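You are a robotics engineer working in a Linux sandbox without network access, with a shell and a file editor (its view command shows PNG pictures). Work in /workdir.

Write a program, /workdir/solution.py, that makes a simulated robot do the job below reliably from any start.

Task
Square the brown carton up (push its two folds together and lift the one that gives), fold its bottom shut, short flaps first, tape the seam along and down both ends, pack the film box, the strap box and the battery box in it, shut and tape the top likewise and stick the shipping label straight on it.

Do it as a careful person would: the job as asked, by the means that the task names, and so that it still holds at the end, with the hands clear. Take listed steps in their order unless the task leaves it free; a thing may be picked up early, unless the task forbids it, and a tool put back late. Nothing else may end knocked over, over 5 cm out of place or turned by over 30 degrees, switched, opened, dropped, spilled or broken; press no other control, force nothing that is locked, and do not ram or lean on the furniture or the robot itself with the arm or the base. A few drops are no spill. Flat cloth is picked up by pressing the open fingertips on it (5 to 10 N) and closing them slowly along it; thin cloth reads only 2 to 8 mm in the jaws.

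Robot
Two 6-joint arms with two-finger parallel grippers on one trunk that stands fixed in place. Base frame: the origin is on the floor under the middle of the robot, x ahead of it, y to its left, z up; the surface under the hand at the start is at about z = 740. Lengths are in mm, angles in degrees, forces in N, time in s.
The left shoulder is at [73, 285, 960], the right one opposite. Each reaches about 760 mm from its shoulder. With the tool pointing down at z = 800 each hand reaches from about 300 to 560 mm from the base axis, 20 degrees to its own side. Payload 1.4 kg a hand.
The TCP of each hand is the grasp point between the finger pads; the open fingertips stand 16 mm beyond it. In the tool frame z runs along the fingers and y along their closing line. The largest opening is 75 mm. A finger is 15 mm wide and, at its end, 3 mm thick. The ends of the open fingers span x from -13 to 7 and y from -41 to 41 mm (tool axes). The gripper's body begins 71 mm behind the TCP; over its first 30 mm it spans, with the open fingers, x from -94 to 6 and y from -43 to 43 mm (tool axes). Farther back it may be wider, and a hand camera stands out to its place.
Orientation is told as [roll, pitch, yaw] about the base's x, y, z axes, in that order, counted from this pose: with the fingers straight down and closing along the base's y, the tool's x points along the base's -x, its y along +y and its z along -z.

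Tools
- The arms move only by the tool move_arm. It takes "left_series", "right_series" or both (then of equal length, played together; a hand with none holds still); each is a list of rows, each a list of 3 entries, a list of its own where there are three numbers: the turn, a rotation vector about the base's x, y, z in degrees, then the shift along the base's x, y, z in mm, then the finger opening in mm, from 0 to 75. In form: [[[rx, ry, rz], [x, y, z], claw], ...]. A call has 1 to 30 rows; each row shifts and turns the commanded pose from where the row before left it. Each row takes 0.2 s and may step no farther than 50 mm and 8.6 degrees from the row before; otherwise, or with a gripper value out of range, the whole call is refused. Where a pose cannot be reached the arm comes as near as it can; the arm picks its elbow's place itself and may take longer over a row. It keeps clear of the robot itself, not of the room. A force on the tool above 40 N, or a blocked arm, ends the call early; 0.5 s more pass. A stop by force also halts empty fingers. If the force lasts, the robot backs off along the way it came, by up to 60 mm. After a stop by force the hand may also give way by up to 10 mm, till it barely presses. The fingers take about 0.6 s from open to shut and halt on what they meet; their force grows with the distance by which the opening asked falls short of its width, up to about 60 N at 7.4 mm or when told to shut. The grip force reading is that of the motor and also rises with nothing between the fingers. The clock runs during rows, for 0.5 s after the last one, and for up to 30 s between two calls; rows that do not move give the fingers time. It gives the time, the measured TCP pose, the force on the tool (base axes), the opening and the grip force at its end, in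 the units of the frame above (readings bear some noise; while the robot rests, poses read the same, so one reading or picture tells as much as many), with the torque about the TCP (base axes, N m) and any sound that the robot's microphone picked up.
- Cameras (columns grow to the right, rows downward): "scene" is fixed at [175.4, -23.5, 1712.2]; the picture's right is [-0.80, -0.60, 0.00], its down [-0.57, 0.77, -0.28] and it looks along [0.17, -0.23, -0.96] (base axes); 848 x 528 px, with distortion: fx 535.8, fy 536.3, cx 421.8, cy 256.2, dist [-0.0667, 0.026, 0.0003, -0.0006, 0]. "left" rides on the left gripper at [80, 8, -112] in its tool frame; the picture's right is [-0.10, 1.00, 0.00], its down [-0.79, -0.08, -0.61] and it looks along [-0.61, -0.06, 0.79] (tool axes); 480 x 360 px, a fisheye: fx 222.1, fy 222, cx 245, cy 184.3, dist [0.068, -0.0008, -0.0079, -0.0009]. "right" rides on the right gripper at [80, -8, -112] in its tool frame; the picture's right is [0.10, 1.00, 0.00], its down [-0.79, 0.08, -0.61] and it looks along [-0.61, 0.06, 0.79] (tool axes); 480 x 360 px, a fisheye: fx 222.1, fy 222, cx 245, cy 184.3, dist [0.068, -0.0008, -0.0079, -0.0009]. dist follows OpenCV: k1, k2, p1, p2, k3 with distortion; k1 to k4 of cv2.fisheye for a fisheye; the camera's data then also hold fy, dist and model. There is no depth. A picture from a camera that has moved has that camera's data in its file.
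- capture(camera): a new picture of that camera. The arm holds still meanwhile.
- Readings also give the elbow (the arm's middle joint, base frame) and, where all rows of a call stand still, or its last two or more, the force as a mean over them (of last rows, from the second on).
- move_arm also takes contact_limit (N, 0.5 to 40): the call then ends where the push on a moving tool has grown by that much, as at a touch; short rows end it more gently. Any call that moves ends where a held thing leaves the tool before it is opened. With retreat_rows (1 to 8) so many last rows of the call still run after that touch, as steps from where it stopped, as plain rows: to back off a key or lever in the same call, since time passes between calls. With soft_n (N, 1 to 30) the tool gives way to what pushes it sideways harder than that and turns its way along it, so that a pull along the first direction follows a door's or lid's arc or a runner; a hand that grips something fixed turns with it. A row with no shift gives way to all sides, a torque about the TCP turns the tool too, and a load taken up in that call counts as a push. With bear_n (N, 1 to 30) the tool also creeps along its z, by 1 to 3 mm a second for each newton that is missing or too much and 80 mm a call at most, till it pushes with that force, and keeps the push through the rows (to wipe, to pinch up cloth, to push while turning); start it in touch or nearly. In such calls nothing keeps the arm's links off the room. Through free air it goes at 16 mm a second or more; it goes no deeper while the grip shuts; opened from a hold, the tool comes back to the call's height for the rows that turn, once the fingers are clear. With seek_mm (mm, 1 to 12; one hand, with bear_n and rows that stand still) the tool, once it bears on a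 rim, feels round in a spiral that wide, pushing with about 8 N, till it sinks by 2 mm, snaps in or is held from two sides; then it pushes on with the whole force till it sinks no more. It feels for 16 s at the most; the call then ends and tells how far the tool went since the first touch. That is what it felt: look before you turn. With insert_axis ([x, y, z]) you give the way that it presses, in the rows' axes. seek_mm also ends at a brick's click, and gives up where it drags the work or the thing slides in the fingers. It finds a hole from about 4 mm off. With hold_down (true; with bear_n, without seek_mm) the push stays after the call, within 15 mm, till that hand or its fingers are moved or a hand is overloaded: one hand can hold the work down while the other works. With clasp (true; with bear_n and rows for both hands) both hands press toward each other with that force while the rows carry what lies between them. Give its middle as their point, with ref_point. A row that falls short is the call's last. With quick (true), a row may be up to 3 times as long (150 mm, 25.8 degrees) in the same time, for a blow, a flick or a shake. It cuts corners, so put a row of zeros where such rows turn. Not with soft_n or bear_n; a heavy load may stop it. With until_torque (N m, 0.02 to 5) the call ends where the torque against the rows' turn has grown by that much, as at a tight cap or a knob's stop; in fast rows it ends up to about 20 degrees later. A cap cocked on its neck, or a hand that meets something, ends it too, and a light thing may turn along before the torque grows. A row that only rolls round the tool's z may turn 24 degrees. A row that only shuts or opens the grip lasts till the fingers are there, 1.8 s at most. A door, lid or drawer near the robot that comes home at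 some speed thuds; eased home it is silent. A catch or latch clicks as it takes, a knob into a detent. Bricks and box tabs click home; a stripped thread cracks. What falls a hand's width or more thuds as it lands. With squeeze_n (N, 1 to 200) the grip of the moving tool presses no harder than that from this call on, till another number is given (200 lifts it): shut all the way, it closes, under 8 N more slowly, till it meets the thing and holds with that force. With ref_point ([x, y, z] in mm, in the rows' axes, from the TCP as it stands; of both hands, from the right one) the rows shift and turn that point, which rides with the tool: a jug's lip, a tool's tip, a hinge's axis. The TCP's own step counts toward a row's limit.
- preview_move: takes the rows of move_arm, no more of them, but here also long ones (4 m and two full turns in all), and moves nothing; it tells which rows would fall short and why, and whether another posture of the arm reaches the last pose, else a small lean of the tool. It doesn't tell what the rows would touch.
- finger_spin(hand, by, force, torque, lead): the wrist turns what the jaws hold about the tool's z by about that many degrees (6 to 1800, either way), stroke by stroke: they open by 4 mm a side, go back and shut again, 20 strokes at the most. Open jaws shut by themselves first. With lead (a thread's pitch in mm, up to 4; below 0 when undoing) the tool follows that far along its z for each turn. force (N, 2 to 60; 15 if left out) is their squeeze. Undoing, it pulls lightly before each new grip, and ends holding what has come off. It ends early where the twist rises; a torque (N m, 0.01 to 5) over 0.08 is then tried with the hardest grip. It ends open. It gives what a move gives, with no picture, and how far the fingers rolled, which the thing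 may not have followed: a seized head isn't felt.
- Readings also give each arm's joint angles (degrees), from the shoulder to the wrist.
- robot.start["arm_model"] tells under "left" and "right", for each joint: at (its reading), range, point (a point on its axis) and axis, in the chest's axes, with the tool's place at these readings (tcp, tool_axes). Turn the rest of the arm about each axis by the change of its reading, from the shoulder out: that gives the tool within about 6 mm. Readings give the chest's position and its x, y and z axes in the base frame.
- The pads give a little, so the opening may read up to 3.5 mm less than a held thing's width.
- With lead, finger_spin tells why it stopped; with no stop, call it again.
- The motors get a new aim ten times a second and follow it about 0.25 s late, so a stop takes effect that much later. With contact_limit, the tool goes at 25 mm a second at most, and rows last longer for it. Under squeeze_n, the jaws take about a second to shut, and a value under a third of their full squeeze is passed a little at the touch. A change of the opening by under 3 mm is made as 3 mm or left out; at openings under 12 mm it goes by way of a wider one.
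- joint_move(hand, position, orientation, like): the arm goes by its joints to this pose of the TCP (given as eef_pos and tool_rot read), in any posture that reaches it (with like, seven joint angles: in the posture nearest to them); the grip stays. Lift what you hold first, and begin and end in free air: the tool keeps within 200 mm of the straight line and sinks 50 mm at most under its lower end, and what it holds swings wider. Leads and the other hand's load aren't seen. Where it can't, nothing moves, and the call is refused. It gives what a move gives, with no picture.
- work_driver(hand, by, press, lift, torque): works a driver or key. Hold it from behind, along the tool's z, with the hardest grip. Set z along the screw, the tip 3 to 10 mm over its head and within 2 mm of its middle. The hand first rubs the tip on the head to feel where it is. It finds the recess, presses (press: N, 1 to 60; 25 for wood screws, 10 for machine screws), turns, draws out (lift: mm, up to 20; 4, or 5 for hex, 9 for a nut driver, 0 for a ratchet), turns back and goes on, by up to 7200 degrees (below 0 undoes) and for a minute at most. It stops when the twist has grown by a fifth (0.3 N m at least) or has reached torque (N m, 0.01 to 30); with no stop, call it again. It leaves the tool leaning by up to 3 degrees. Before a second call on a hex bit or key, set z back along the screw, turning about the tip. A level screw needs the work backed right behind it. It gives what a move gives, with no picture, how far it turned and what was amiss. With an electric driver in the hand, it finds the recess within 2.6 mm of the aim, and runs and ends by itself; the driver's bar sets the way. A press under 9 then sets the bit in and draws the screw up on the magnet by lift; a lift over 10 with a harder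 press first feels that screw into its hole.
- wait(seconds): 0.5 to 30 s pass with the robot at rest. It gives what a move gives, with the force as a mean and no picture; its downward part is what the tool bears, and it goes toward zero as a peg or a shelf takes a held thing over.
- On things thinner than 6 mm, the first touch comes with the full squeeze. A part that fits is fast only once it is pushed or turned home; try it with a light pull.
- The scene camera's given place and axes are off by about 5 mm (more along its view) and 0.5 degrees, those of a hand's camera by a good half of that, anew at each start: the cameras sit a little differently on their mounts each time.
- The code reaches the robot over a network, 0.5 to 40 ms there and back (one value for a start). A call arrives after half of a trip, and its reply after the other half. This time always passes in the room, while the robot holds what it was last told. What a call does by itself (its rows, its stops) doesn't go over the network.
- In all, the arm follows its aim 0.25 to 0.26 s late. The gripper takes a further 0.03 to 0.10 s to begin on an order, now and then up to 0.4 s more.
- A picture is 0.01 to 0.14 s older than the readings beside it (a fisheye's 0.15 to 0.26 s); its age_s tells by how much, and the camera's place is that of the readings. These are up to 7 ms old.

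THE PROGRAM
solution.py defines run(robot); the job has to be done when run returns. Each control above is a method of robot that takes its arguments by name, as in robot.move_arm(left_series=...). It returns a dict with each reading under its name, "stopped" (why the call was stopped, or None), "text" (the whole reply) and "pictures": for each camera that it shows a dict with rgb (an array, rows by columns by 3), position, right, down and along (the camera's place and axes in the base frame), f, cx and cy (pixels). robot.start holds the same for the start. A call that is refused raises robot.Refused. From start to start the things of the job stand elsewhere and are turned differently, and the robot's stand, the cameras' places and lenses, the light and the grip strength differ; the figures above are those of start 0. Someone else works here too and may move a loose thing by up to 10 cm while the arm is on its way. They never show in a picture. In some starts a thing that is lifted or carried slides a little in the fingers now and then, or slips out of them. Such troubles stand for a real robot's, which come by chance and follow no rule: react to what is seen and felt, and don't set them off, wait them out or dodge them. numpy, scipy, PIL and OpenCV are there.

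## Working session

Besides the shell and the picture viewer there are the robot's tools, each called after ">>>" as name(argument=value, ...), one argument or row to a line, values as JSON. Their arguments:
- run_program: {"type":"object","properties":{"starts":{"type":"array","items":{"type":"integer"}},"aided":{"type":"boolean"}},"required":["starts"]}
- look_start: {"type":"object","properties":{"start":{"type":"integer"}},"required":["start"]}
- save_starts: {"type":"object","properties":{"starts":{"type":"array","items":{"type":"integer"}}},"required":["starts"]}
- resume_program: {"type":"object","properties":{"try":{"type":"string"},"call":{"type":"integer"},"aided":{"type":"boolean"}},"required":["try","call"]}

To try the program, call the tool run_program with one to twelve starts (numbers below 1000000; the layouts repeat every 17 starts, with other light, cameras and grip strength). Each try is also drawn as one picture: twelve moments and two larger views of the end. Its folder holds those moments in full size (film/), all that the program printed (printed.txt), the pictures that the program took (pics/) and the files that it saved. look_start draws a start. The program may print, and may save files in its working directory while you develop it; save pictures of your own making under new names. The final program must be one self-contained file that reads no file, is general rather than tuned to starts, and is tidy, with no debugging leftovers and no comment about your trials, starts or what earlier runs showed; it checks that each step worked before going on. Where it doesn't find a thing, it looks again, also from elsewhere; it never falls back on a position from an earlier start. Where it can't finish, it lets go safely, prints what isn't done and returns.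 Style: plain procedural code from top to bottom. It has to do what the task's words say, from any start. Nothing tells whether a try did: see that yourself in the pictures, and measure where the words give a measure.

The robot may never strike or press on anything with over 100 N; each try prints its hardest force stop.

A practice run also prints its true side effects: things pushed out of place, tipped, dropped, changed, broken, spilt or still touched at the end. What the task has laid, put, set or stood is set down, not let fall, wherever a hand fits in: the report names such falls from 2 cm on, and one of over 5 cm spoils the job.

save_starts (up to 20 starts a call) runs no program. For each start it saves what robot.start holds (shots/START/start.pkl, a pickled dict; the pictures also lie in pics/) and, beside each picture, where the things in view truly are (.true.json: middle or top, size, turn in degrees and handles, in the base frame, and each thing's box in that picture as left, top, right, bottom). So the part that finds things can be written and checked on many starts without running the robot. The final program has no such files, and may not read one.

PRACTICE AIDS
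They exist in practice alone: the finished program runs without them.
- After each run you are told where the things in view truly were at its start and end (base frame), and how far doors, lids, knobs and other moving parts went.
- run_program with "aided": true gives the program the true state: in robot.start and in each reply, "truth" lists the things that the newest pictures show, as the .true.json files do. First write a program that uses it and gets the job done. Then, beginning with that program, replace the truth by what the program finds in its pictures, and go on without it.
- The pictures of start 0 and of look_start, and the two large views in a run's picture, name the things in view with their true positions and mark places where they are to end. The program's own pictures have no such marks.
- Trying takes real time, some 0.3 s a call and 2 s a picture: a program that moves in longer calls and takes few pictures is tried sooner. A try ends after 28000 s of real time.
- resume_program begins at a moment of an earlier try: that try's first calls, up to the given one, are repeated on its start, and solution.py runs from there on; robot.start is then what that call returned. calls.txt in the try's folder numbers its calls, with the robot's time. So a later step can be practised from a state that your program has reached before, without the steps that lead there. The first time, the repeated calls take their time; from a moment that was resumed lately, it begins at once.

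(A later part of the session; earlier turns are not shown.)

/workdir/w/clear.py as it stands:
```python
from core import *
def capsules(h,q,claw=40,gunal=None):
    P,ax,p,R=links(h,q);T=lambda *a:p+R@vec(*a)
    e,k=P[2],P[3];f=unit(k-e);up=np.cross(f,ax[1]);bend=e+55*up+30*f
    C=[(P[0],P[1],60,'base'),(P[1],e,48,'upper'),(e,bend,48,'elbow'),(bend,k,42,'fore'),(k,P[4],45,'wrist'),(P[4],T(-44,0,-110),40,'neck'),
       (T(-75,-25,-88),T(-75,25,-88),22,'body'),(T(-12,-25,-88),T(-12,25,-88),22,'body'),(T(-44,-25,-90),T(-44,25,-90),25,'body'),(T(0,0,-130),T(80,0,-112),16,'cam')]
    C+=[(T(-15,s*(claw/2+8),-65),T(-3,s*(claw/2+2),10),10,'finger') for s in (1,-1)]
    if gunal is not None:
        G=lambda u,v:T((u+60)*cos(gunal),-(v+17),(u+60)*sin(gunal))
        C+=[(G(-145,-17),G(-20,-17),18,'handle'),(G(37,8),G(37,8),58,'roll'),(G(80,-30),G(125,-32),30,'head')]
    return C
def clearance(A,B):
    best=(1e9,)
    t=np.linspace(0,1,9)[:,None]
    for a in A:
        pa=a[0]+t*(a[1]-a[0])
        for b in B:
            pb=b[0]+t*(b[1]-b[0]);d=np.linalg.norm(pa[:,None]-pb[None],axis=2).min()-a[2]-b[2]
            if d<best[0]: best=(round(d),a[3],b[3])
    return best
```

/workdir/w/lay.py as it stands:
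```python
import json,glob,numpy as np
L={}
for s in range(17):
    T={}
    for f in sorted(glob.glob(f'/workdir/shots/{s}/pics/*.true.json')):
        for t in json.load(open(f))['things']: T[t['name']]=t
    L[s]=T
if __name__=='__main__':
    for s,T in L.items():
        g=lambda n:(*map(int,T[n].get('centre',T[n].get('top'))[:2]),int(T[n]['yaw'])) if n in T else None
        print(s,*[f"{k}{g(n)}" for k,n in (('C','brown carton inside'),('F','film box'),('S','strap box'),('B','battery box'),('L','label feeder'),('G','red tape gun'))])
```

```bash
cd /workdir/w; sed -n 560,1186p job.py
```

```text
    grip(3, right=60)
    move(speed=20, right=laying(turn, more)[-1])


def over_handle(place, up=0, claw=None):
    """The right hand on the gun's handle the other way round than for taping, which reaches farther."""
    return eased('right', at(frame_of(place, 769 + up)(-50, -17, 0), rpy(0, -5, place[2]), claw=claw), place[2])


def slide_gun(goal):
    travel(right=over_handle(S.things['tape gun'], 110, 75))
    check(still_there('right', 'tape gun'), 'the tape gun has moved')
    move(speed=15, rest=1, right=over_handle(S.things['tape gun']))
    grip(4, right=0)
    move(speed=10, turn=3, rest=2, right=[over_handle(S.things['tape gun'], 10), over_handle(goal, 10), over_handle(goal)])
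    grip(3, right=60)
    move(speed=20, right=over_handle(goal, 120))


def shift_gun(goal):
    """Brings the gun to lie face up at the goal, wherever and however it lies now."""
    for _ in range(5):
        find('tape gun')
        place, lie = S.things['tape gun'], S.lies['tape gun']
        off = abs(place - goal) if lie == 'face up' else np.full(3, np.inf)
        S.gun_astray = (off > (20, 20, 10)).any()
        if not S.gun_astray:
            return
        if (off < (160, 160, 55)).all() and margin('right', over_handle(place)) > -1:
            slide_gun(goal)
        elif lie in ('face up', 'face down'):
            fetch_gun_back(goal)
        else:
            tip_gun_over()
    raise Trouble('the tape gun does not lie as it should')


def hub_breadth():
    """How many pixels broad the right camera sees the red hub of the gun in its hand."""
    tones = glance('right')['tones'][:100]
    return (tones[..., 0] + tones[..., 1] / 2 > 0.68).sum(1).max()


def carry_gun(*ways, speed=30):
    move(speed=speed, swing=True, right=list(ways))
    breadth = hub_breadth()
    if abs(breadth - S.hub) > 3: print('   hub', S.hub, breadth)  # DEV
    check(abs(breadth - S.hub) < 0.055 * S.hub, 'the tape gun has slid in the fingers')


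def take_gun():
    before = S.things['tape gun']
    travel(right=over_gun(swivelled(before), 75))
    if not still_there('right', 'tape gun'):
        S.gun_home, S.gun_astray = S.gun_home + S.things['tape gun'] - before, True
        raise Trouble('the tape gun has been moved')
    place = S.things['tape gun'] = swivelled(S.things['tape gun'])
    move(speed=15, rest=1, right=[at_handle(place, 50), at_handle(place)])
    grip(4, right=0)
    grip(3, right=0)
    show('right')  # DEV
    S.gun_astray = True
    check(holds('right', 18, 27), 'the tape gun is not in the fingers')
    S.hub, S.load['right'] = hub_breadth(), (5, gun_point(18, -3))


def put_gun_down():
    place = S.things['tape gun']
    check(holds('right', 18, 27), 'the tape gun has slipped out')
    move(swing=True, right=over_gun(place))
    move(speed=15, rest=1, right=[at_handle(place, 60), at_handle(place, 12)])
    S.load['right'] = None
    move(speed=8, rest=1, right=at_handle(place))
    grip(3, right=60)
    move(speed=20, right=[at_handle(place, 60), over_gun(place)])


def at_roller(place, y, up, slope, push=0, down=0):
    """The gun's roller on the line of the seam; at slope 90 its handle points straight up."""
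    t = Rz(place[2])[:, 1]
    u, v = -cos(slope) * t - sin(slope) * UP, cos(slope) * UP - sin(slope) * t
    R = frame(u * sin(GUN_LEAN) - np.cross(u, v) * cos(GUN_LEAN), x=u)
    return at(frame_of(place, S.hinge + 2)(0, y, up), R, gun_point(138, -48), push * t - down * UP)


def on_ridge(place, up, down=0, claw=75):
    """The open left fingers astride the long flaps."""
    way = tip(frame_of(place, S.hinge + 2)(0, 75, up), rpy(0, -46, place[2] - 78), -down * UP, claw)
    return eased('left', way, place[2] - 78)


def brace(place, push=0, out=0, up=0):
    """The shut left fingers against the left wall, where they take up the roller's push."""
    p = frame_of(place, S.hinge - 18)(0, 114 + out, up)
    return tip(p, rpy(0, -60, place[2] - 90), Rz(place[2]) @ vec(0, -push, 0), 0)


def roller_place():
    p, R = pose('right')
    return (p + R @ gun_point(138, -48) - frame_of(S.carton, S.hinge + 2)(0, 0, 0)) @ Rz(S.carton[2])


def unwound():
    return ' '.join(S.heard).count('rip')


def roll(*stages, braced=False):
    ways = dict(right=[at_roller(S.carton, *stage) for stage in stages])
    if braced:
        ways['left'] = [brace(S.carton, stage[3]) for stage in stages]
    move(speed=8, rest=1, **ways)
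    print(' roller', I(roller_place()), I(S.reply['right_wrist_force']), width('right'), unwound(), 'left', I(lag('left')), round(np.linalg.norm(S.sent['right'][0] - read_pose('right')[0])))  # DEV


def roll_along_seam():
    """Rolls the tape on past the middle of the seam, and pulls it off against the blade."""
    check(roller_place()[2] > 0, 'the roller has missed the top')
    before = unwound()
    roll((35, 12.5, 90, 1, 6))
    shot('taped')  # DEV
    check(unwound() > before + 1, 'the tape does not stick on the seam')
    check('snap' not in ' '.join(S.heard), 'the tape has torn')
    move(speed=12, right=[at_roller(S.carton, 35, 14, 118, 0, 3), at_roller(S.carton, 20, 60, 120), at_roller(S.carton, -150, 110, 105)])
    print('heard', S.heard)  # DEV


def tack_seam():
    """While the left hand holds the long flaps down, joins them with a first strip."""
    place, S.heard = S.carton, []
    approach(left=on_ridge(place, 75))
    weight = 62 / softness('left', on_ridge(place, 6), UP)
    move(speed=8, rest=2, left=[on_ridge(place, *stage) for stage in ((50,), (25, 5, 70), (6, weight, 62))])
    show('left'); shot('hold')  # DEV
    carry_gun(at_roller(place, -150, 110, 105))
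    move(speed=15, right=at_roller(place, -90, 30, 90))
    roll((-90, 12, 90, 0, 3), (-90, 12, 90, 0, 6.5))
    roll_along_seam()
    move(speed=12, left=[on_ridge(place, 8, 2, 62), on_ridge(place, 75)])


def lay_strip():
    """While the left hand backs the carton, tapes up its right end and on along the seam."""
    place, S.heard = S.carton, []
    approach(left=brace(place, 0, 30, 70))
    carry_gun(at_roller(place, -190, 60, 100))
    move(speed=15, left=brace(place, 0, 20), right=at_roller(place, -150, -40, 108))
    roll(*[(-126, -43, 108, push) for push in (0, 2, 3.5, 5, 6)], braced=True)
    roll((-126, -30, 106, 6, -1))
    z = -30 - roller_place()[2]
    roll((-126, z - 8, 104, 6, -1))
    check(unwound(), 'the tape does not stick on the wall')
    y = roller_place()[1]
    roll((y, z - 6, 102, 1, -1), (y + 1, z + 18, 97, 1, -1), (y + 7, z + 20, 95, 1, -1), braced=True)
    y += 7 + np.clip(y + 24 - roller_place()[1], -8, 20)
    roll((y, z + 20, 92, 1, -1), (y, 12, 90, 1, 3), (y, 12, 90, 1, 6.5))
    roll_along_seam()
    move(speed=15, left=[brace(place, 0, 20), brace(place, 0, 30, 70)])


def tape_end():
    if S.gun_astray:
        shift_gun(handy(S.gun_home))
    see_standing()
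    take_gun()
    try:
        carry_gun(at_handle(S.things['tape gun'], 60), over_gun(S.things['tape gun']), speed=15)
        if S.flaps['near'] < 90:
            tack_seam()
        lay_strip()
    except Trouble:
        if np.linalg.norm(roller_place()) < 200:
            move(speed=12, left=shifted('left', 0), right=[at_roller(S.carton, roller_place()[1] - 15, 60, 105), at_roller(S.carton, -150, 110, 105)])
        raise
    finally:
        put_gun_down()
    S.flaps.update(far=90, near=90)
    S.gun_astray = False


def pushers(place, half, lever, out=0, up=0):
    """A shut hand on the carton's far side and one on its near side, set to turn it clockwise."""
    Z, middle = Rz(place[2]), vec(*place[:2], S.hinge - 33 + up)
    arm = Z @ vec(half + out, -lever, 0)
    ways = [eased('left', tip(middle - arm, rpy(0, -52, place[2] / 9 - 66 - k) @ Rz(k - 45 - place[2] / 2), claw=0)) for k in range(0, 25, 2)]
    return dict(left=next((way for way in ways if off_trunk(way) > 15), ways[-1]),
                right=eased('right', at(middle + arm, Z @ DOWN, (7, 0, 16), claw=0)))


def turn_quarter(done, half, lever):
    """Turns the carton on by a quarter, from a yaw of about -done."""
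    goal = S.work - (0, 0, done + 90)
    see_standing()
    if S.carton[2] - goal[2] > 35:
        start = S.carton + (0, 0, done)
        end = vec(*np.clip(goal, start - 25, start + 25)[:2], -90)
        approach(**pushers(start, half, lever, 25, 70))
        S.carton = (start + end) / 2 - (0, 0, done)
        way = [pushers(place, half, lever) for place in np.linspace(start, end, 7)]
        move(speed=12, rest=1, **together(pushers(start, half, lever, 25), *way))
        show(); shot('spun')  # DEV
        move(speed=15, **together(pushers(end, half, lever, 25), pushers(end, half, lever, 25, 80)))
        S.carton = end - (0, 0, done)
        see_standing()
    check(S.carton[2] - goal[2] < 35, 'it has not turned')
    stand_at(goal)
    S.carton = S.carton + (0, 0, 2 * done)


# ------------------------------------------------------------------ moving it and turning it over
def clasp(h, middle, yaw, pitch, dip, half, push=0):
    """The shut fingers against the wall on their side, half a carton's breadth from its middle."""
    outside = Rz(yaw) @ vec(0, SIDE[h], 0)
    R = Rz(yaw) @ Ry(pitch) @ frame(vec(0, -SIDE[h] * cos(dip), -sin(dip)), x=(-1, 0, 0))
    return tip(middle + (half + 2) * outside, R, -push * outside, 0)


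def carry_clasped(path, half, push):
    """Both hands clasp the carton and go through a row of middles, yaws and tilts."""
    def freedom(h, pitch, dip):
        return min(leeway(h, clasp(h, middle, yaw, pitch + tilt, dip, half + 10)) for middle, yaw, tilt in path)

    def both(middle, yaw, tilt, out=0, push=0):
        return {h: clasp(h, middle, yaw, pitch + tilt, dip, half + out, push) for h, (pitch, dip) in holding.items()}

    postures = [(pitch, dip) for pitch in range(-90, 30, 5) for dip in (35, 45, 55)]
    holding = {h: max(postures, key=lambda posture: freedom(h, *posture)) for h in HANDS}
    push = min(push, *[66 / softness(h, way, vec(0, 1, 0)) for h, way in both(*path[0]).items()])
    print('clasp', holding, I([freedom(h, *holding[h]) for h in HANDS]), round(push, 1))  # DEV
    (middle, yaw, tilt), (end, last_yaw, last_tilt) = path[0], path[-1]
    approach(**both(middle + 60 * UP, yaw, last_tilt / 6, 45))
    move(speed=15, **both(*path[0], 25))
    move(speed=8, rest=2, **together(both(*path[0]), both(*path[0], 0, push)))
    pivot(path[0])  # DEV
    move(speed=10, turn=4, rest=4, **together(*[both(*stage, 0, push) for stage in path[1:-1]]))
    pivot(path[-2])  # DEV
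    move(speed=8, rest=1, **both(*path[-1], 0, push))
    pivot(path[-1]); shot('carried')  # DEV
    move(speed=8, rest=1, **together(both(*path[-1], 0, 2), both(*path[-1], 25)))
    move(speed=20, **both(end + 50 * UP, last_yaw, last_tilt * 2 / 3, 60))


def astray(goal):
    return (abs(S.carton - goal) > (24, 24, 10)).any()


def slide_to(goal, z):
    """Slides the carton to a goal at which it stands lengthwise or crosswise, holding it at height z."""
    places = np.linspace(S.carton, goal, 4)
    carry_clasped([(vec(x, y, z), yaw - goal[2], 0) for x, y, yaw in places], 79 if goal[2] % 180 else 114, 8.5)
    S.carton = goal


def stand_at(goal):
    if astray(goal):
        slide_to(goal, S.hinge - 45)
        see_standing()
        check(not astray(goal), 'it has not come along')


def back_to_work_place():
    see_standing()
    stand_at(S.work)


def tilt_over(goal, height, nearer, depth):
    """Lifts the carton by a point at that height and nearer than its middle, so that it swings onto its far side,
    which is depth beyond the middle, and sets it down at the goal."""
    start, end = vec(*frame_of(S.carton)(-nearer, 0, 0)[:2], TABLE + height), vec(*goal[:2], TABLE + nearer + depth)
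    top = TABLE + np.hypot(height, nearer + depth) + 15
    carry_clasped([(start, S.carton[2], 0), (vec(*start[:2], top), S.carton[2], 34),
                   (vec(*end[:2], top), 0, 60), (end + (5, 0, -2), 0, 70)], 114, 11)
    S.carton = goal


def lies_on_side():
    """On its side, the half-shut carton shows a plain wall from above: no tape and no opening."""
    see_carton({'lying': lying_carton(90, 55)})
    pic, wall = take('scene'), frame_of(S.carton, 898)(block(range(-110, 41, 2), range(-98, 99, 2), (0,)))
    tones = sample(pic['tones'], project(pic, wall.reshape(76, 99, 3)))
    steps = np.linalg.norm([tones[3:, 3:] - tones[:-3, :-3], tones[3:, :-3] - tones[:-3, 3:]], axis=3).max(0)
    print('   plain', (steps > 0.2).mean().round(3))  # DEV
    if (steps > 0.2).mean() < 0.065:
        return True
    S.carton = S.carton - (35, 0, 0)
    see_standing()
    return False


def lying_place():
    return vec(max(S.work[0] + 15, 430), S.work[1], 0)


def lay_on_side():
    if not lies_on_side():
        stand_at(S.work)
        tilt_over(lying_place(), 129, 38, 79)
        check(lies_on_side(), 'it has fallen back')


def set_upright():
    S.hinge, S.flaps = 846, dict(far=0, near=0, short=0)
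    lying = lies_on_side()
    if lying and astray(lying_place()):
        slide_to(lying_place(), TABLE + 70)
        lying = lies_on_side()
    if lying:
        tilt_over(S.work, 79, 21, 55)
        check(not lies_on_side(), 'it has fallen back')
    S.height = 1010
    stand_at(S.work)


def work_place(wanted=(430, -180)):
    """Where, near the wanted place, the carton can stand and turn freely, with both hands reaching it."""
    def merit(place):
        ways = [('left', at_short_flap('left', place, -25, 55, 25)), ('left', at_short_flap('left', place, 22, -34, 8)),
                ('left', at_long_flap(place, 1, 0)), ('right', at_roller(place, -150, -40, 108)),
                ('left', clasp('left', vec(*place[:2], 792), 0, 0, 50, 124))]
        reach = min(leeway(h, way) for h, way in ways)
        lying = frame_of(place, TABLE)(block(np.linspace(-125, 100, 6), (-114, 114), (0,)))
        return min(room(vec(*place[:2], TABLE)[None]) - 145, room(lying) - 20, reach, 10) - np.hypot(*(place[:2] - wanted)) / 12

    return max((vec(x, y, 0) for x in range(400, 451, 10) for y in range(-180, -330, -10) if S.edge + 90 < x < max(S.edge + 245, 401)), key=merit)


# ------------------------------------------------------------------ packing
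def at_box(name, place, lean=0, off=0, roll=0, up=0, claw=None):
    """A hand across a box, its camera toward the box's yaw. With lean its fingers point away from there."""
    u = Rz(place[2])[:, 0]
    p = vec(*place[:2], TABLE + BOXES[name][1][2] - 3 + up) + off * u
    return at(p, turned(u * roll) @ frame(-UP * cos(lean) - u * sin(lean), x=u), claw=claw)


def access(h, name, place, *how):
    """The leeway of a hand at a box and on its way up from there."""
    least = leeway(h, at_box(name, place, *how), name)
    if least < 3:
        return least - 50
    low = at_box(name, place, *how, 60)
    return min(least, *[leeway(h, at(*between(low, raised(h, low), t)), name) for t in (0, 0.25, 0.5)])


def packing_grip(name, place):
    """The best upright grip of the right hand, as the carton needs it: its leeway, the turn of the box's yaw, and how."""
    off = 22 * (name == 'battery box')
    return max((min(access('right', name, place + (0, 0, turn), 0, off, roll), 30) - abs(roll) / 3, turn, (0, off, roll))
               for turn in (0, 180) for roll in (-12, 0, 12))


def relay(name):
    """A hand, a grip and a free spot with which a box gets into the reach of the packing grip."""
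    size, place = BOXES[name][1], S.things[name]
    outline = block(np.linspace(-0.5, 0.5, 5) * size[0], np.linspace(-0.5, 0.5, 3) * size[1], (0,))
    spots = [vec(x, y, yaw) for x in range(int(max(S.edge + 60, 270)), int(S.edge + 330), 30) for y in range(-480, 181, 30)
             for yaw in range(0, 180, 30) if 250 < np.hypot(x - 60, y + 300) < 545]
    spots = [(packing_grip(name, p)[0], p) for p in spots if room(frame_of(p, TABLE)(outline), handled=name) > 22]
    spots = sorted(spots, key=lambda t: -t[0])[:150]
    plans = []
    for h in HANDS:
        grips = [(min(access(h, name, place + (0, 0, turn), lean, off, roll), 25) - abs(lean) / 10 - off / 10 - abs(roll) / 3, turn, lean, off, roll)
                 for turn in (0, 180) for lean in (-30, -15, 0, 15, 30, 40, 50) for off in (0, size[0] / 2 - 18) for roll in (-20, -10, 0, 10, 20)]
        for taking, turn, lean, off, roll in sorted(grips)[-2:]:
            for again, goal in spots if taking > -20 else ():
                for end in (0, 180):
                    merit = min(taking + 5, again, access(h, name, goal + (0, 0, end), lean, off, 0))
                    plans.append((min(merit, 25) - np.linalg.norm((goal - place)[:2]) / 100, h, turn, (lean, off, roll), goal + (0, 0, end)))
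    return max(plans, key=lambda plan: plan[0], default=(-99, None, None, None, None))


def pick_box(h, name, turn, how):
    def way(up, aside=0, claw=None):
        place = S.things[name]
        return at_box(name, place + Rz(place[2]) @ vec(0, aside, turn), *how, up, claw)

    breadth, height = BOXES[name][1][1:]
    travel(**{h: way(70 + max(how[0], 0), claw=75)})
    check(still_there(h, name), 'the %s has moved' % name)
    for aside in (0, 8, -8):
        move(speed=15, rest=1, **{h: [way(35, aside), way(0, aside)]})
        if lag(h)[2] < 10:
            break
        show(h)  # DEV
    show(h)  # DEV
    grip(3, **{h: breadth - 12})
    if width(h) < breadth - 6:
        grip(3, **{h: height - 12})
        if holds(h, height - 5, height + 3):
            tipped = [at_box(name, S.things[name] + (0, 0, turn), *how[:2], roll, 3) for roll in (50, -50)]
            move(turn=4, rest=2, **{h: max(tipped, key=lambda w: leeway(h, w, name))})
            raise Trouble('the %s stood on its edge' % name)
    check(holds(h, breadth - 6, breadth + 6), 'the %s is not in the fingers' % name)
    S.load[h] = (1.5, vec(0, 0, 15))
    move(speed=15, rest=1, **{h: way(50)})
    show(h)  # DEV


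def set_box_down(h, name, goal, lean, off, roll=0):
    def way(up):
        return at_box(name, goal, lean, off, roll, up)

    travel(**{h: way(50)})
    move(speed=12, **{h: way(10)})
    S.load[h] = None
    move(speed=6, rest=1, **{h: way(0)})
    grip(2, **{h: 75})
    move(speed=20, **{h: way(60)})
    S.things[name] = goal


def berth(name):
    """A box's place in the carton and the height of its underside. The two long boxes lie side by side
    on the floor and the small one across them, all clear of the short flaps' sweep."""
    x, turn, floor = {'film box': (39, 90, 748), 'strap box': (-39, 90, 748), 'battery box': (-11, 0, 788)}[name]
    return vec(*frame_of(S.carton)(x, 0, 0)[:2], S.carton[2] + turn), floor


def put_in(name):
    size, W, Z = BOXES[name][1], frame_of(S.carton), Rz(S.carton[2])
    top = berth(name)[1] + size[2]
    if name == 'battery box':
        ways = [at(W(x, 2, z), Z @ DOWN) for x, z in ((-38, 975), (-38, 845), (-33, top + 10), (-33, top - 3))]
    else:
        side = 1 if name == 'film box' else -1
        stages = (0, -12, 975, 0), (18, -12, 880, 6), (30, -8, 838, 10), (33, -3, 820, 10), (33, -3, top + 15, 10), (33, -3, top + 3, 10)
        ways = [at(W(side * x, y, z), Z @ Ry(-side * roll) @ rpy(0, 0, 90)) for x, y, z, roll in stages]
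    ways[0] = eased('right', ways[0])
    approach(right=ways[0])
    move(speed=10, right=ways[1:-1])
    S.load['right'] = None
    move(speed=6, rest=1, right=ways[-1])
    show('right'); shot('in')  # DEV
    check(holds('right', size[1] - 6, size[1] + 6), 'the %s has slipped out' % name)
    check(lag('right')[2] < 16, 'the %s does not go down' % name)
    grip(2, right=size[1] + 8)
    move(speed=15, right=ways[-2::-1])


def is_packed(name):
    travel(right=eased('right', at(frame_of(S.carton)(0, -12, 1010), rpy(0, 0, S.carton[2] + 90))))
    pic, (place, floor) = glance('right'), berth(name)
    found, quality = locate(pic, box_shape(name, floor), place, 40, 18)
    versus(name, found, quality, pic); print('   berth', I(place))  # DEV
    return quality > 0.4


def fetch_box(names):
    """Takes whichever of these boxes is the handiest in the packing grip, and tells its name and how it was taken.
    A box that is out of that grip's reach is brought nearer first; a carton that is in the way is slid aside."""
    for _ in range(4):
        find(*names)
        (merit, turn, how), name = max((packing_grip(name, S.things[name]), name) for name in names)
        if merit >= 8:
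            print(' direct', name, round(merit), turn, how)  # DEV
            pick_box('right', name, turn, how)
            return name, turn, how
        (merit, h, turn, how, goal), name = max(((relay(name), name) for name in names), key=lambda plan: plan[0][0])
        print(' relay', name, round(merit), h, turn, how, goal)  # DEV
        aside = work_place((400, -320))
        if merit < 10 and astray(aside):
            stand_at(aside)
        else:
            check(merit > -15, 'the %s is out of reach' % name)
            pick_box(h, name, turn, how)
            set_box_down(h, name, goal, *how[:2])
    raise Trouble('no box can be brought into reach')


def pack(*names):
    see_standing()
    if not (S.fetched and is_packed(S.fetched)):
        name, turn, how = fetch_box([name for name in names if name in S.things])
        S.fetched = name
        try:
            put_in(name)
        except Trouble:
            if holds('right', BOXES[name][1][1] - 6, BOXES[name][1][1] + 6):
                set_box_down('right', name, S.things[name] + (0, 0, turn), *how)
            raise
    del S.things[S.fetched]
    S.fetched, S.work = None, work_place()


# ------------------------------------------------------------------ the label, and tidying up
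def at_label(place, z, roll, along, up, slope, claw=None):
    """The left fingers above and below a label that lies at place and height z, so far along it."""
    return tip(frame_of(place, z)(along, 0, up), rpy(0, slope - 90, place[2]) @ Rz(roll), claw=claw)


def label_goal():
    return vec(*frame_of(S.carton)(32, 0, 0)[:2], S.carton[2] - 90)


def fetch_label():
    """Pinches the end of the label that stands out of the feeder and peels it off."""
    def way(roll, slope, along, up, claw=None):
        return at_label(S.things['label'], 815, roll, along, up, slope, claw)

    def merit(how):
        taking = [leeway('left', way(*how, along, up), 'label') for along, up in ((-42, 0), (-120, 45))]
        return min(*taking, leeway('left', at_label(label_goal(), 848, how[0], -38, 12, 20)), 15) - how[1] / 5

    find('label')
    how = max(((roll, slope) for roll in (90, -90) for slope in (15, 22, 30, 38)), key=merit)
    print('label', how, round(merit(how)))  # DEV
    travel(left=way(*how, -95, 45, 40))
    check(still_there('left', 'label'), 'the label has moved')
    move(speed=10, rest=2, left=[way(*how, -75, 6), way(*how, -42, 0)])
    show('left'); shot('label', 130, c=vec(*S.things['label'][:2], 815))  # DEV
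    grip(3, left=0)
    move(speed=8, left=[way(*how, -80, 10), way(*how, -120, 45)])
    move(speed=15, left=way(*how, -120, 140))
    show('left')  # DEV
    park()
    check(spot(take('scene'), 'label', 'face up', S.things['label'], 12, 6)[1] < 0.5, 'it is still on the feeder')
    S.label_roll = how[0]


def see_label(near, rise, slope):
    """Looks along the label from the right hand. Its left end is so high above the carton."""
    travel(right=eased('right', at(frame_of(S.carton)(32, -70, 1010), rpy(0, 0, S.carton[2] + 90), claw=75)))
    sheet = np.array([(x * cos(slope), y, 846 + rise - (x + 57) * sin(slope)) for x in (-57, 57) for y in (-38, 38)])
    pic = glance('right')
    place, quality = locate(pic, [('white', [sheet])], near, 40, 24)
    versus('label', place, quality, pic); print('   goal', I(near)); crop(pic, vec(*near[:2], 850), 130, 'lab', overlay(pic, [('white', [sheet])], place))  # DEV
    check(quality > 0.3, 'the label is not to be seen')
    return place


def lay_label():
    """Lowers the label on the carton, pins its free end with the right hand and draws the left one off."""
    def way(along, up):
        return at_label(aim, 848, S.label_roll, along, up, 20)

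    see_standing()
    aim = goal = label_goal()
    approach(left=way(-38, 65))
    seen = see_label(goal, 74, 20)
    if abs(goal[2] - seen[2]) > 3 or abs(goal[0] - seen[0]) > 6:
        aim = goal + (goal - seen) * (1, 0, 0.8)
    move(speed=6, rest=1, left=[way(-32, 35), way(-38, 12)])
    pin, R = frame_of(goal, 848)(35, 0, 0), rpy(0, -15, 20)
    travel(right=tip(pin + 40 * UP, R, claw=0))
    move(speed=8, rest=2, right=[tip(pin, R), tip(pin, R, -5 * UP)])
    S.label_roll, off = None, [way(-83, 20), way(-100, 85)]
    grip(3, left=14)
    move(speed=8, left=off[0])
    move(speed=20, left=off[1])
    show('right'); shot('laid', 130)  # DEV
    move(speed=12, right=[tip(pin, R), tip(pin + 40 * UP, R)])


def press_label():
    see_standing()
    place, R = see_label(label_goal(), 0, 0), rpy(0, -15, 20)
    travel(right=tip(frame_of(place, 890)(0, 0, 0), R, claw=0))
    for along, across in ((0, 0), (-42, 22), (-42, -22), (42, -22), (42, 22)):
        p = frame_of(place, 848)(along, across, 0)
        move(speed=12, rest=1, right=[tip(p + 20 * UP, R), tip(p, R), tip(p, R, -5 * UP)])
        move(speed=12, right=[tip(p, R), tip(p + 20 * UP, R)])
    check((abs(see_label(place, 0, 0) - label_goal()) < (15, 40, 8)).all(), 'it lies askew')


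def straighten_gun():
    shift_gun(S.gun_home)


# ------------------------------------------------------------------ the job
def shutting(end):
    return [('fold the short %s flaps' % end, fold_short_flaps),
            ('fold the far %s flap' % end, fold_long_flap, 'far', 1),
            ('fold the near %s flap' % end, fold_long_flap, 'near', -1),
            ('tape one end of the %s' % end, tape_end),
            ('turn the carton crosswise', turn_quarter, 0, 79, 88),
            ('turn its other end to the tape gun', turn_quarter, 90, 114, 54),
            ('tape the other end of the %s' % end, tape_end)]


STEPS = [('calibrate the cameras', survey),
         ('find the things', find_things),
         ('square the carton up', square_up),
         ('stand it bottom up', stand_up),
         *shutting('bottom'),
         ('lay the carton on its side', lay_on_side),
         ('set it upright', set_upright),
         ('pack the first long box', pack, 'film box', 'strap box'),
         ('pack the second long box', pack, 'film box', 'strap box'),
         ('pack the battery box', pack, 'battery box'),
         ('slide the carton to where it can be shut', back_to_work_place),
         *shutting('top'),
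         ('put the tape gun straight', straighten_gun),
         ('take the label', fetch_label),
         ('lay it on the carton', lay_label),
         ('press it down straight', press_label)]


def let_go():
    """Opens the hands that are down at the work, draws them back and parks the arms."""
    for _ in range(3):
        with suppress(Trouble, S.robot.Refused):
            for h in HANDS:
                S.load[h] = None
                if S.aim[h][0][2] < S.height - 5 and not (h == 'left' and S.label_roll):
                    move(rest=2, options=dict(squeeze_n=200), **{h: shifted(h, 0, min(width(h) + 20, 75))})
                    move(speed=15, **{h: eased(h, shifted(h, 15 * UP - 45 * S.aim[h][1][:, 2]))})
            return park()


def run(robot):
    start_arms(robot)
    S.teal, S.things, S.lies, S.carton = {}, {}, {}, vec(430, -160, 0)
    S.fetched, S.label_roll, S.gun_astray = None, None, True
    for number, (what, step, *arguments) in enumerate(STEPS):
        if skip(number): continue  # DEV
        for attempt in range(6):
            try:
                step(*arguments)
                break
            except (Trouble, robot.Refused) as trouble:
                print('Trying to %s: %s.' % (what, trouble))
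                let_go()
                if D.once: return  # DEV
        else:
            print('Not done: %s.' % '; '.join(step[0] for step in STEPS[number:]))
            return
    park()
    if D.last < 27: return  # DEV
    print('The carton is packed, taped and labelled.')
```

```bash
cd /workdir/w; for f in core.py see.py job.py; do awk -v f=$f 'length>120 && !/# DEV/ {print f":"NR": "$0}' $f; done; cat hash0.txt; grep -n "rip" dry.py; grep -n "\b\(79\|114\|846\|917\|769\|815\|848\)\b" job.py see.py | grep -v "# DEV" | cut -c1-170
```

```text
core.py:225:         S.reply = S.robot.joint_move(hand=h, position=p.tolist(), orientation=angles.tolist(), like=S.reply[h + '_joint angles'])
see.py:69: BLENDS = {'card': ('brown', 'deep brown'), 'tape': ('orange', 'deep brown'), 'taped card': ('brown', 'deep brown', 'orange')}
see.py:183:         solids += [block((s * 75, s * 79), (-114, 114), (TABLE, hinge)), block((-79, 79), (s * 110, s * 114), (TABLE, hinge))]
job.py:6: GLANCES = {'left': [((330, -30, 910), (0, -40, -120)), ((390, 90, 980), (30, -10, -40)), ((430, 170, 900), (-30, -50, 0)),
job.py:8:            'right': [((480, -360, 900), (-50, -40, 110)), ((320, -190, 930), (-10, 20, 110)), ((400, -450, 940), (-10, 0, 20)),
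job.py:11: BOUNDS.update({'tape gun': ((-152, -60), (150, 62), 56), 'label': ((-57, -60), (85, 60), 75), 'carton': ((-79, -114), (79, 114), 181)})
job.py:16:     fingers = [(x, s * (claw / 2 + 2), z, r) for x, z, r in ((-3, 8, 6), (-15, -25, 10), (-35, -55, 18)) for s in (1, -1)]
job.py:27:     work = np.vstack([block(range(300, 601, 50), range(-650, 301, 50), (760,)), block(range(300, 551, 25), range(-425, -49, 25), (745, 950))])
job.py:35:     return min(((heading * SIDE[h], radius) for heading in (100, 80, 120, 60, 40, 20, 0, -20, -40) for radius in (260, 190)),
job.py:84:             fits = {lie: spot(pic, name, lie, vec(480, -150, 0), 550, 90 if name in BOXES else 180) for lie in SHAPES[name]}
job.py:121:     fits, pics = [(0.45, None, None)], (without(pic, 'tape gun') for pic in views(('right', S.carton), ('left', S.carton)))
job.py:251:     outline = np.vstack([block((-126, 126), np.linspace(-260, 110, 12), (0,)), block(np.linspace(-126, 126, 9), (-260, 110), (0,))])
job.py:255:         ways = [('left', backstop(place)), ('right', lifter(place, 2, out=20)), ('right', by_flap(W(-51, 0, 156), place[2], 35))]
job.py:256:         return min([room(W(outline)) - 25] + [leeway(h, way) for h, way in ways] + [12]) - abs(place[1] + 150) / 40 - abs(place[2]) / 8
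job.py:284:                 move(speed=6, turn=3, rest=1, left=backstop(place, 0.7 * push, 3 + push / 5), right=lifter(place, angle, push))
job.py:301:     move(speed=15, left=[eased('left', tip(W(-30, 200, 110), Z @ rpy(-40, -15))), eased('left', tip(W(-80, 330, 170), Z @ rpy(-20, -15)))])
job.py:302:     move(speed=8, rest=1, right=[astride(place, *stage) for stage in ((115, 25, -12, 5), (130, 20, -12), (135, 15, -20))])
job.py:331:     return at(hinge - Rz(yaw) @ Ry(slope if bend is None else bend) @ vec(54, 0, 0), frame(Q @ Rz(20)[:, 0], y=Q @ UP), claw=claw)
job.py:373:     ways = [eased(h, tip(p, rpy(-SIDE[h] * (lean + more), -20, place[2]), force, claw, -SIDE[h] * (claw / 2 + 2)), place[2])
job.py:413:     return at(frame_of(place, S.hinge)(side * 77, 0, 0) + Q @ vec(0, 100, 58) - out * R[:, 2], R, push=-down * UP, claw=claw)
job.py:488:         return min(*[leeway('right', way, 'tape gun') for way in ways(*how)], *free, 15) - abs(how[1]) / 10 - abs(how[2]) / 20
job.py:533:         return [across_handle(goal + (0, -2 * more, more), turn + 180 * face_down, along, -17, z, lean) for along, z, lean in stages]
job.py:574:     move(speed=10, turn=3, rest=2, right=[over_handle(S.things['tape gun'], 10), over_handle(goal, 10), over_handle(goal)])
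job.py:682:     move(speed=12, right=[at_roller(S.carton, 35, 14, 118, 0, 3), at_roller(S.carton, 20, 60, 120), at_roller(S.carton, -150, 110, 105)])
job.py:731:             move(speed=12, left=shifted('left', 0), right=[at_roller(S.carton, roller_place()[1] - 15, 60, 105), at_roller(S.carton, -150, 110, 105)])
job.py:743:     ways = [eased('left', tip(middle - arm, rpy(0, -52, place[2] / 9 - 66 - k) @ Rz(k - 45 - place[2] / 2), claw=0)) for k in range(0, 25, 2)]
job.py:880:         return min(room(vec(*place[:2], TABLE)[None]) - 145, room(lying) - 20, reach, 10) - np.hypot(*(place[:2] - wanted)) / 12
job.py:882:     return max((vec(x, y, 0) for x in range(400, 451, 10) for y in range(-180, -330, -10) if S.edge + 90 < x < max(S.edge + 245, 401)), key=merit)
job.py:903:     """The best upright grip of the right hand, as the carton needs it: its leeway, the turn of the box's yaw, and how."""
job.py:905:     return max((min(access('right', name, place + (0, 0, turn), 0, off, roll), 30) - abs(roll) / 3, turn, (0, off, roll))
job.py:913:     spots = [vec(x, y, yaw) for x in range(int(max(S.edge + 60, 270)), int(S.edge + 330), 30) for y in range(-480, 181, 30)
job.py:919:         grips = [(min(access(h, name, place + (0, 0, turn), lean, off, roll), 25) - abs(lean) / 10 - off / 10 - abs(roll) / 3, turn, lean, off, roll)
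job.py:920:                  for turn in (0, 180) for lean in (-30, -15, 0, 15, 30, 40, 50) for off in (0, size[0] / 2 - 18) for roll in (-20, -10, 0, 10, 20)]
job.py:925:                     plans.append((min(merit, 25) - np.linalg.norm((goal - place)[:2]) / 100, h, turn, (lean, off, roll), goal + (0, 0, end)))
job.py:983:         stages = (0, -12, 975, 0), (18, -12, 880, 6), (30, -8, 838, 10), (33, -3, 820, 10), (33, -3, top + 15, 10), (33, -3, top + 3, 10)
3 9d74e013 s
0 4e2043c0 s
6 c03bff28 s
10 2234e1ef 
13 1c929dcd 
15 10e4a3c8 
13:    def rep(s): return dict(s.r,stopped=None,text='heard: rip')
70:        l=l.strip()
job.py:11:BOUNDS.update({'tape gun': ((-152, -60), (150, 62), 56), 'label': ((-57, -60), (85, 60), 75), 'carton': ((-79, -114), (79, 114), 181)})
job.py:336:    S.hinge, S.flaps = 917, dict(far=0, near=0, short=0)
job.py:356:        return eased('right', by_flap(vec(goal[0] - 79, goal[1], TABLE + up) + Ry(angle) @ vec(-177, 0, 156), 0, 80), 0)
job.py:450:    return at(frame_of(place, 769 + up)(-60, -17, 0), frame(u * sin(GUN_LEAN) - UP * cos(GUN_LEAN), x=u), claw=claw)
job.py:532:        stages = (20, 1000, 55), (20, 945, 55), (-35, 900, 45), (-75, 835, 25), (-92, 769, 5), (-92, 880, 5)
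job.py:566:    return eased('right', at(frame_of(place, 769 + up)(-50, -17, 0), rpy(0, -5, place[2]), claw=claw), place[2])
job.py:653:    p = frame_of(place, S.hinge - 18)(0, 114 + out, up)
job.py:808:    carry_clasped([(vec(x, y, z), yaw - goal[2], 0) for x, y, yaw in places], 79 if goal[2] % 180 else 114, 8.5)
job.py:830:                   (vec(*end[:2], top), 0, 60), (end + (5, 0, -2), 0, 70)], 114, 11)
job.py:855:        tilt_over(lying_place(), 129, 38, 79)
job.py:860:    S.hinge, S.flaps = 846, dict(far=0, near=0, short=0)
job.py:866:        tilt_over(S.work, 79, 21, 55)
job.py:879:        lying = frame_of(place, TABLE)(block(np.linspace(-125, 100, 6), (-114, 114), (0,)))
job.py:1055:        return at_label(S.things['label'], 815, roll, along, up, slope, claw)
job.py:1059:        return min(*taking, leeway('left', at_label(label_goal(), 848, how[0], -38, 12, 20)), 15) - how[1] / 5
job.py:1080:    sheet = np.array([(x * cos(slope), y, 846 + rise - (x + 57) * sin(slope)) for x in (-57, 57) for y in (-38, 38)])
job.py:1091:        return at_label(aim, 848, S.label_roll, along, up, 20)
job.py:1100:    pin, R = frame_of(goal, 848)(35, 0, 0), rpy(0, -15, 20)
job.py:1116:        p = frame_of(place, 848)(along, across, 0)
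job.py:1132:            ('turn the carton crosswise', turn_quarter, 0, 79, 88),
job.py:1133:            ('turn its other end to the tape gun', turn_quarter, 90, 114, 54),
see.py:183:        solids += [block((s * 75, s * 79), (-114, 114), (TABLE, hinge)), block((-79, 79), (s * 110, s * 114), (TABLE, hinge))]
see.py:185:                                 for r in (0, 75) for x in (75, 79)]))
see.py:187:                                 for r in (0, 72) for y in (110, 114)]))
see.py:205:BOXES = {'film box': ('green', vec(114, 56, 38)), 'strap box': ('cream', vec(100, 50, 40)),
see.py:209:                               ('white', [block((-57, 57), (-38, 38), (815,))])]}
```

```bash
cd /workdir/w; cat dry.py
```

```text
"""dry run of job.py on an ideal robot with ideal sight. usage: dry.py [layouts]"""
import sys,os,io,pickle;sys.path.insert(0,'/workdir/w')
import job,dbg,core;from job import *
from lib import R2rpy
from lay import L
from clear import capsules,clearance
import traceback,hashlib;H=hashlib.md5()
os.makedirs('/tmp/dry',exist_ok=True);os.chdir('/tmp/dry')
GUN=pickle.load(open('/workdir/w/gun.pkl','rb'))
class Robot:
    Refused=ValueError
    def __init__(s,k): s.start=pickle.load(open(f'/workdir/shots/{k}/start.pkl','rb'));s.r=dict(s.start);s.P={h:(np.array(s.r[h+'_eef_pos']),rpy(*s.r[h+'_tool_rot'])) for h in HANDS}
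    def rep(s): return dict(s.r,stopped=None,text='heard: rip')
    def move_arm(s,**k):
        H.update(repr([np.round(np.r_[r[0],r[1],r[2]]+1e-5,2).tolist() for h in HANDS for r in k.get(h+'_series',[])]).encode())
        for h in HANDS:
            if h+'_series' in k:
                rows=k[h+'_series'];assert 0<len(rows)<=30
                for a,b,c in rows: assert np.linalg.norm(a)<=8.6*(3 if k.get('quick') else 1) and np.linalg.norm(b)<=50*(3 if k.get('quick') else 1) and 0<=c<=75,(a,b,c)
                p,R=S.aim[h][:2];q=ik(h,p,R)[0];s.r[h+'_eef_pos']=p.tolist();s.r[h+'_tool_rot']=R2rpy(R).tolist();s.r[h+'_width']=rows[-1][2];s.r[h+'_joint angles']=np.insert(q,2,0).tolist()
        for i in range(len(rows)):
            for h in HANDS:
                if h+'_series' in k: a,b,c=k[h+'_series'][i];s.P[h]=(s.P[h][0]+b,turned(a)@s.P[h][1])
            for h in HANDS:
                c=s.P[h][0]+s.P[h][1]@vec(80,0,-112)
                if h+'_series' in k and c[0]<197 and abs(c[1])<330 and c[2]<1000:
                    f=[f for f in traceback.extract_stack() if f.filename.endswith('job.py')][-1];print('GAP',f.name+':'+str(f.lineno)+h[0],round(c[0])-200,'trunk',f'{c[1]:.0f},{c[2]:.0f}')
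            if np.linalg.norm(s.P['left'][0]-s.P['right'][0])<450 and (i%2 or i==len(rows)-1):
                g=clearance(*[capsules(h,ik(h,*s.P[h])[0],S.claw[h]) for h in HANDS])
                if g[0]<int(os.environ.get('G',45)):
                    f=[f for f in traceback.extract_stack() if f.filename.endswith('job.py')][-1];print('GAP',f.name+':'+str(f.lineno),*g)
        for h in HANDS:
            d=np.linalg.norm(s.P[h][0]-S.aim[h][0])
            if h+'_series' in k and len(rows)<30 and d>int(os.environ.get('LAG',999)):
                f=[f for f in traceback.extract_stack() if f.filename.endswith('job.py')][-1];print('GAP',f.name+':'+str(f.lineno)+h[0],-round(d),'lag','')
        s.r['time']+=.5+.2*len(rows);return s.rep()
    def wait(s,seconds): s.r['time']+=seconds;return s.rep()
def survey():
    T=L[K];c=T['brown carton inside'];S.errors={};S.parking={h:(100*SIDE[h],260) for h in HANDS}
    S.carton=np.r_[(vec(*c['top'])+Rz(c['yaw']+90)@vec(45,0,0))[:2],c['yaw']+90];S.edge=GUN[K][0]-214
    S.things={n:vec(*T[n]['centre'][:2],T[n]['yaw']) for n in BOXES};S.things['tape gun']=vec(*GUN[K],10)
    t=T['shipping label'];S.things['label']=vec(*t['centre'][:2],t['yaw']+90);park();S.gun_home=S.things['tape gun'];S.lies={k:'face up' for k in SHAPES}
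def see_carton(shapes):
    park();f=sys._getframe(1);n=f.f_code.co_name
    if n=='square_up': return 90 if N.get(('fold',K)) else 0
    if len(shapes)==2: N[n]=N.get(n,-1)+1;return list(shapes)[N[n]%2]
    return list(shapes)[0]
N={}
job.STEPS[0]=('',survey);job.STEPS[1]=('',park);job.see_carton=see_carton;job.find=lambda *n:(park(),n==('tape gun',) and S.claw['right']==60 and S.things.update({'tape gun':sys._getframe(2).f_locals['goal']}) if n==('tape gun',) and sys._getframe(1).f_lineno and N.get('moved') else 0);job.still_there=lambda h,n:True;job.show=lambda *a:0
_f=job.fold_over;job.fold_over=lambda p:(_f(p),N.update({('fold',K):1}))
job.see_label=lambda near,*a:(travel(right=eased('right', at(frame_of(S.carton)(32, -70, 1010), rpy(0, 0, S.carton[2] + 90), claw=75))),near)[1];job.take=lambda c:0;job.spot=lambda *a:(0,0)
_s=job.shift_gun
def _sg(goal):
    def fnd(*n):
        park()
        if N.get('c'): S.things['tape gun']=goal
        N['c']=1
    o=job.find;job.find=fnd;N['c']=0
    _s(goal);job.find=o
job.shift_gun=_sg
job.approach=travel;job.width=lambda h:60 if h=='right' or S.hinge>900 or not job.packed() else 20;job.hub_breadth=lambda:100;job.is_packed=lambda n:True;import itertools;C=itertools.count(2,2);job.unwound=lambda:next(C)
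for n in ('holds','label_lies'): setattr(job,n,lambda *a,**k:True)
job.pivot=lambda *a:0;_l=itertools.cycle([False,True,True,False]);job.lies_on_side=lambda:(park(),next(_l))[1]
dbg.D.dry=True;out=sys.stdout
for K in map(int,sys.argv[1:]) if sys.argv[1:] else range(17):
    try: dbg.begin(job,Robot(K))
    finally: sys.stdout=out
    step='';o=[];cnt={};G={}
    for l in open('log.txt'):
        l=l.strip()
        if l.startswith('=='): step=l.split()[2]
        elif l.startswith('UNREACH'):
            k=(step,l.split()[1]);cnt[k]=cnt.get(k,0)+1
            if cnt[k]==1: o.append('\n     '+step+l[7:])
        elif l.startswith('GAP'):
            w=l.split();k=(step,w[1]);G[k]=min(G.get(k,(99,)),(int(w[2]),w[3],w[-1]))
        elif not l.startswith(tuple(os.environ.get('X','heard,clasp,direct,relay,END,roller,The').split(','))): o.append(l[:90])
    print(K,H.hexdigest()[:8],*o[:int(os.environ.get('N',14))],*[f'\n     GAP {k[0]} {k[1]} {g[0]} {g[1]}/{g[2]}' for k,g in G.items() if int(k[0])<17 or int(k[0])>23 or not os.environ.get('B')])
```

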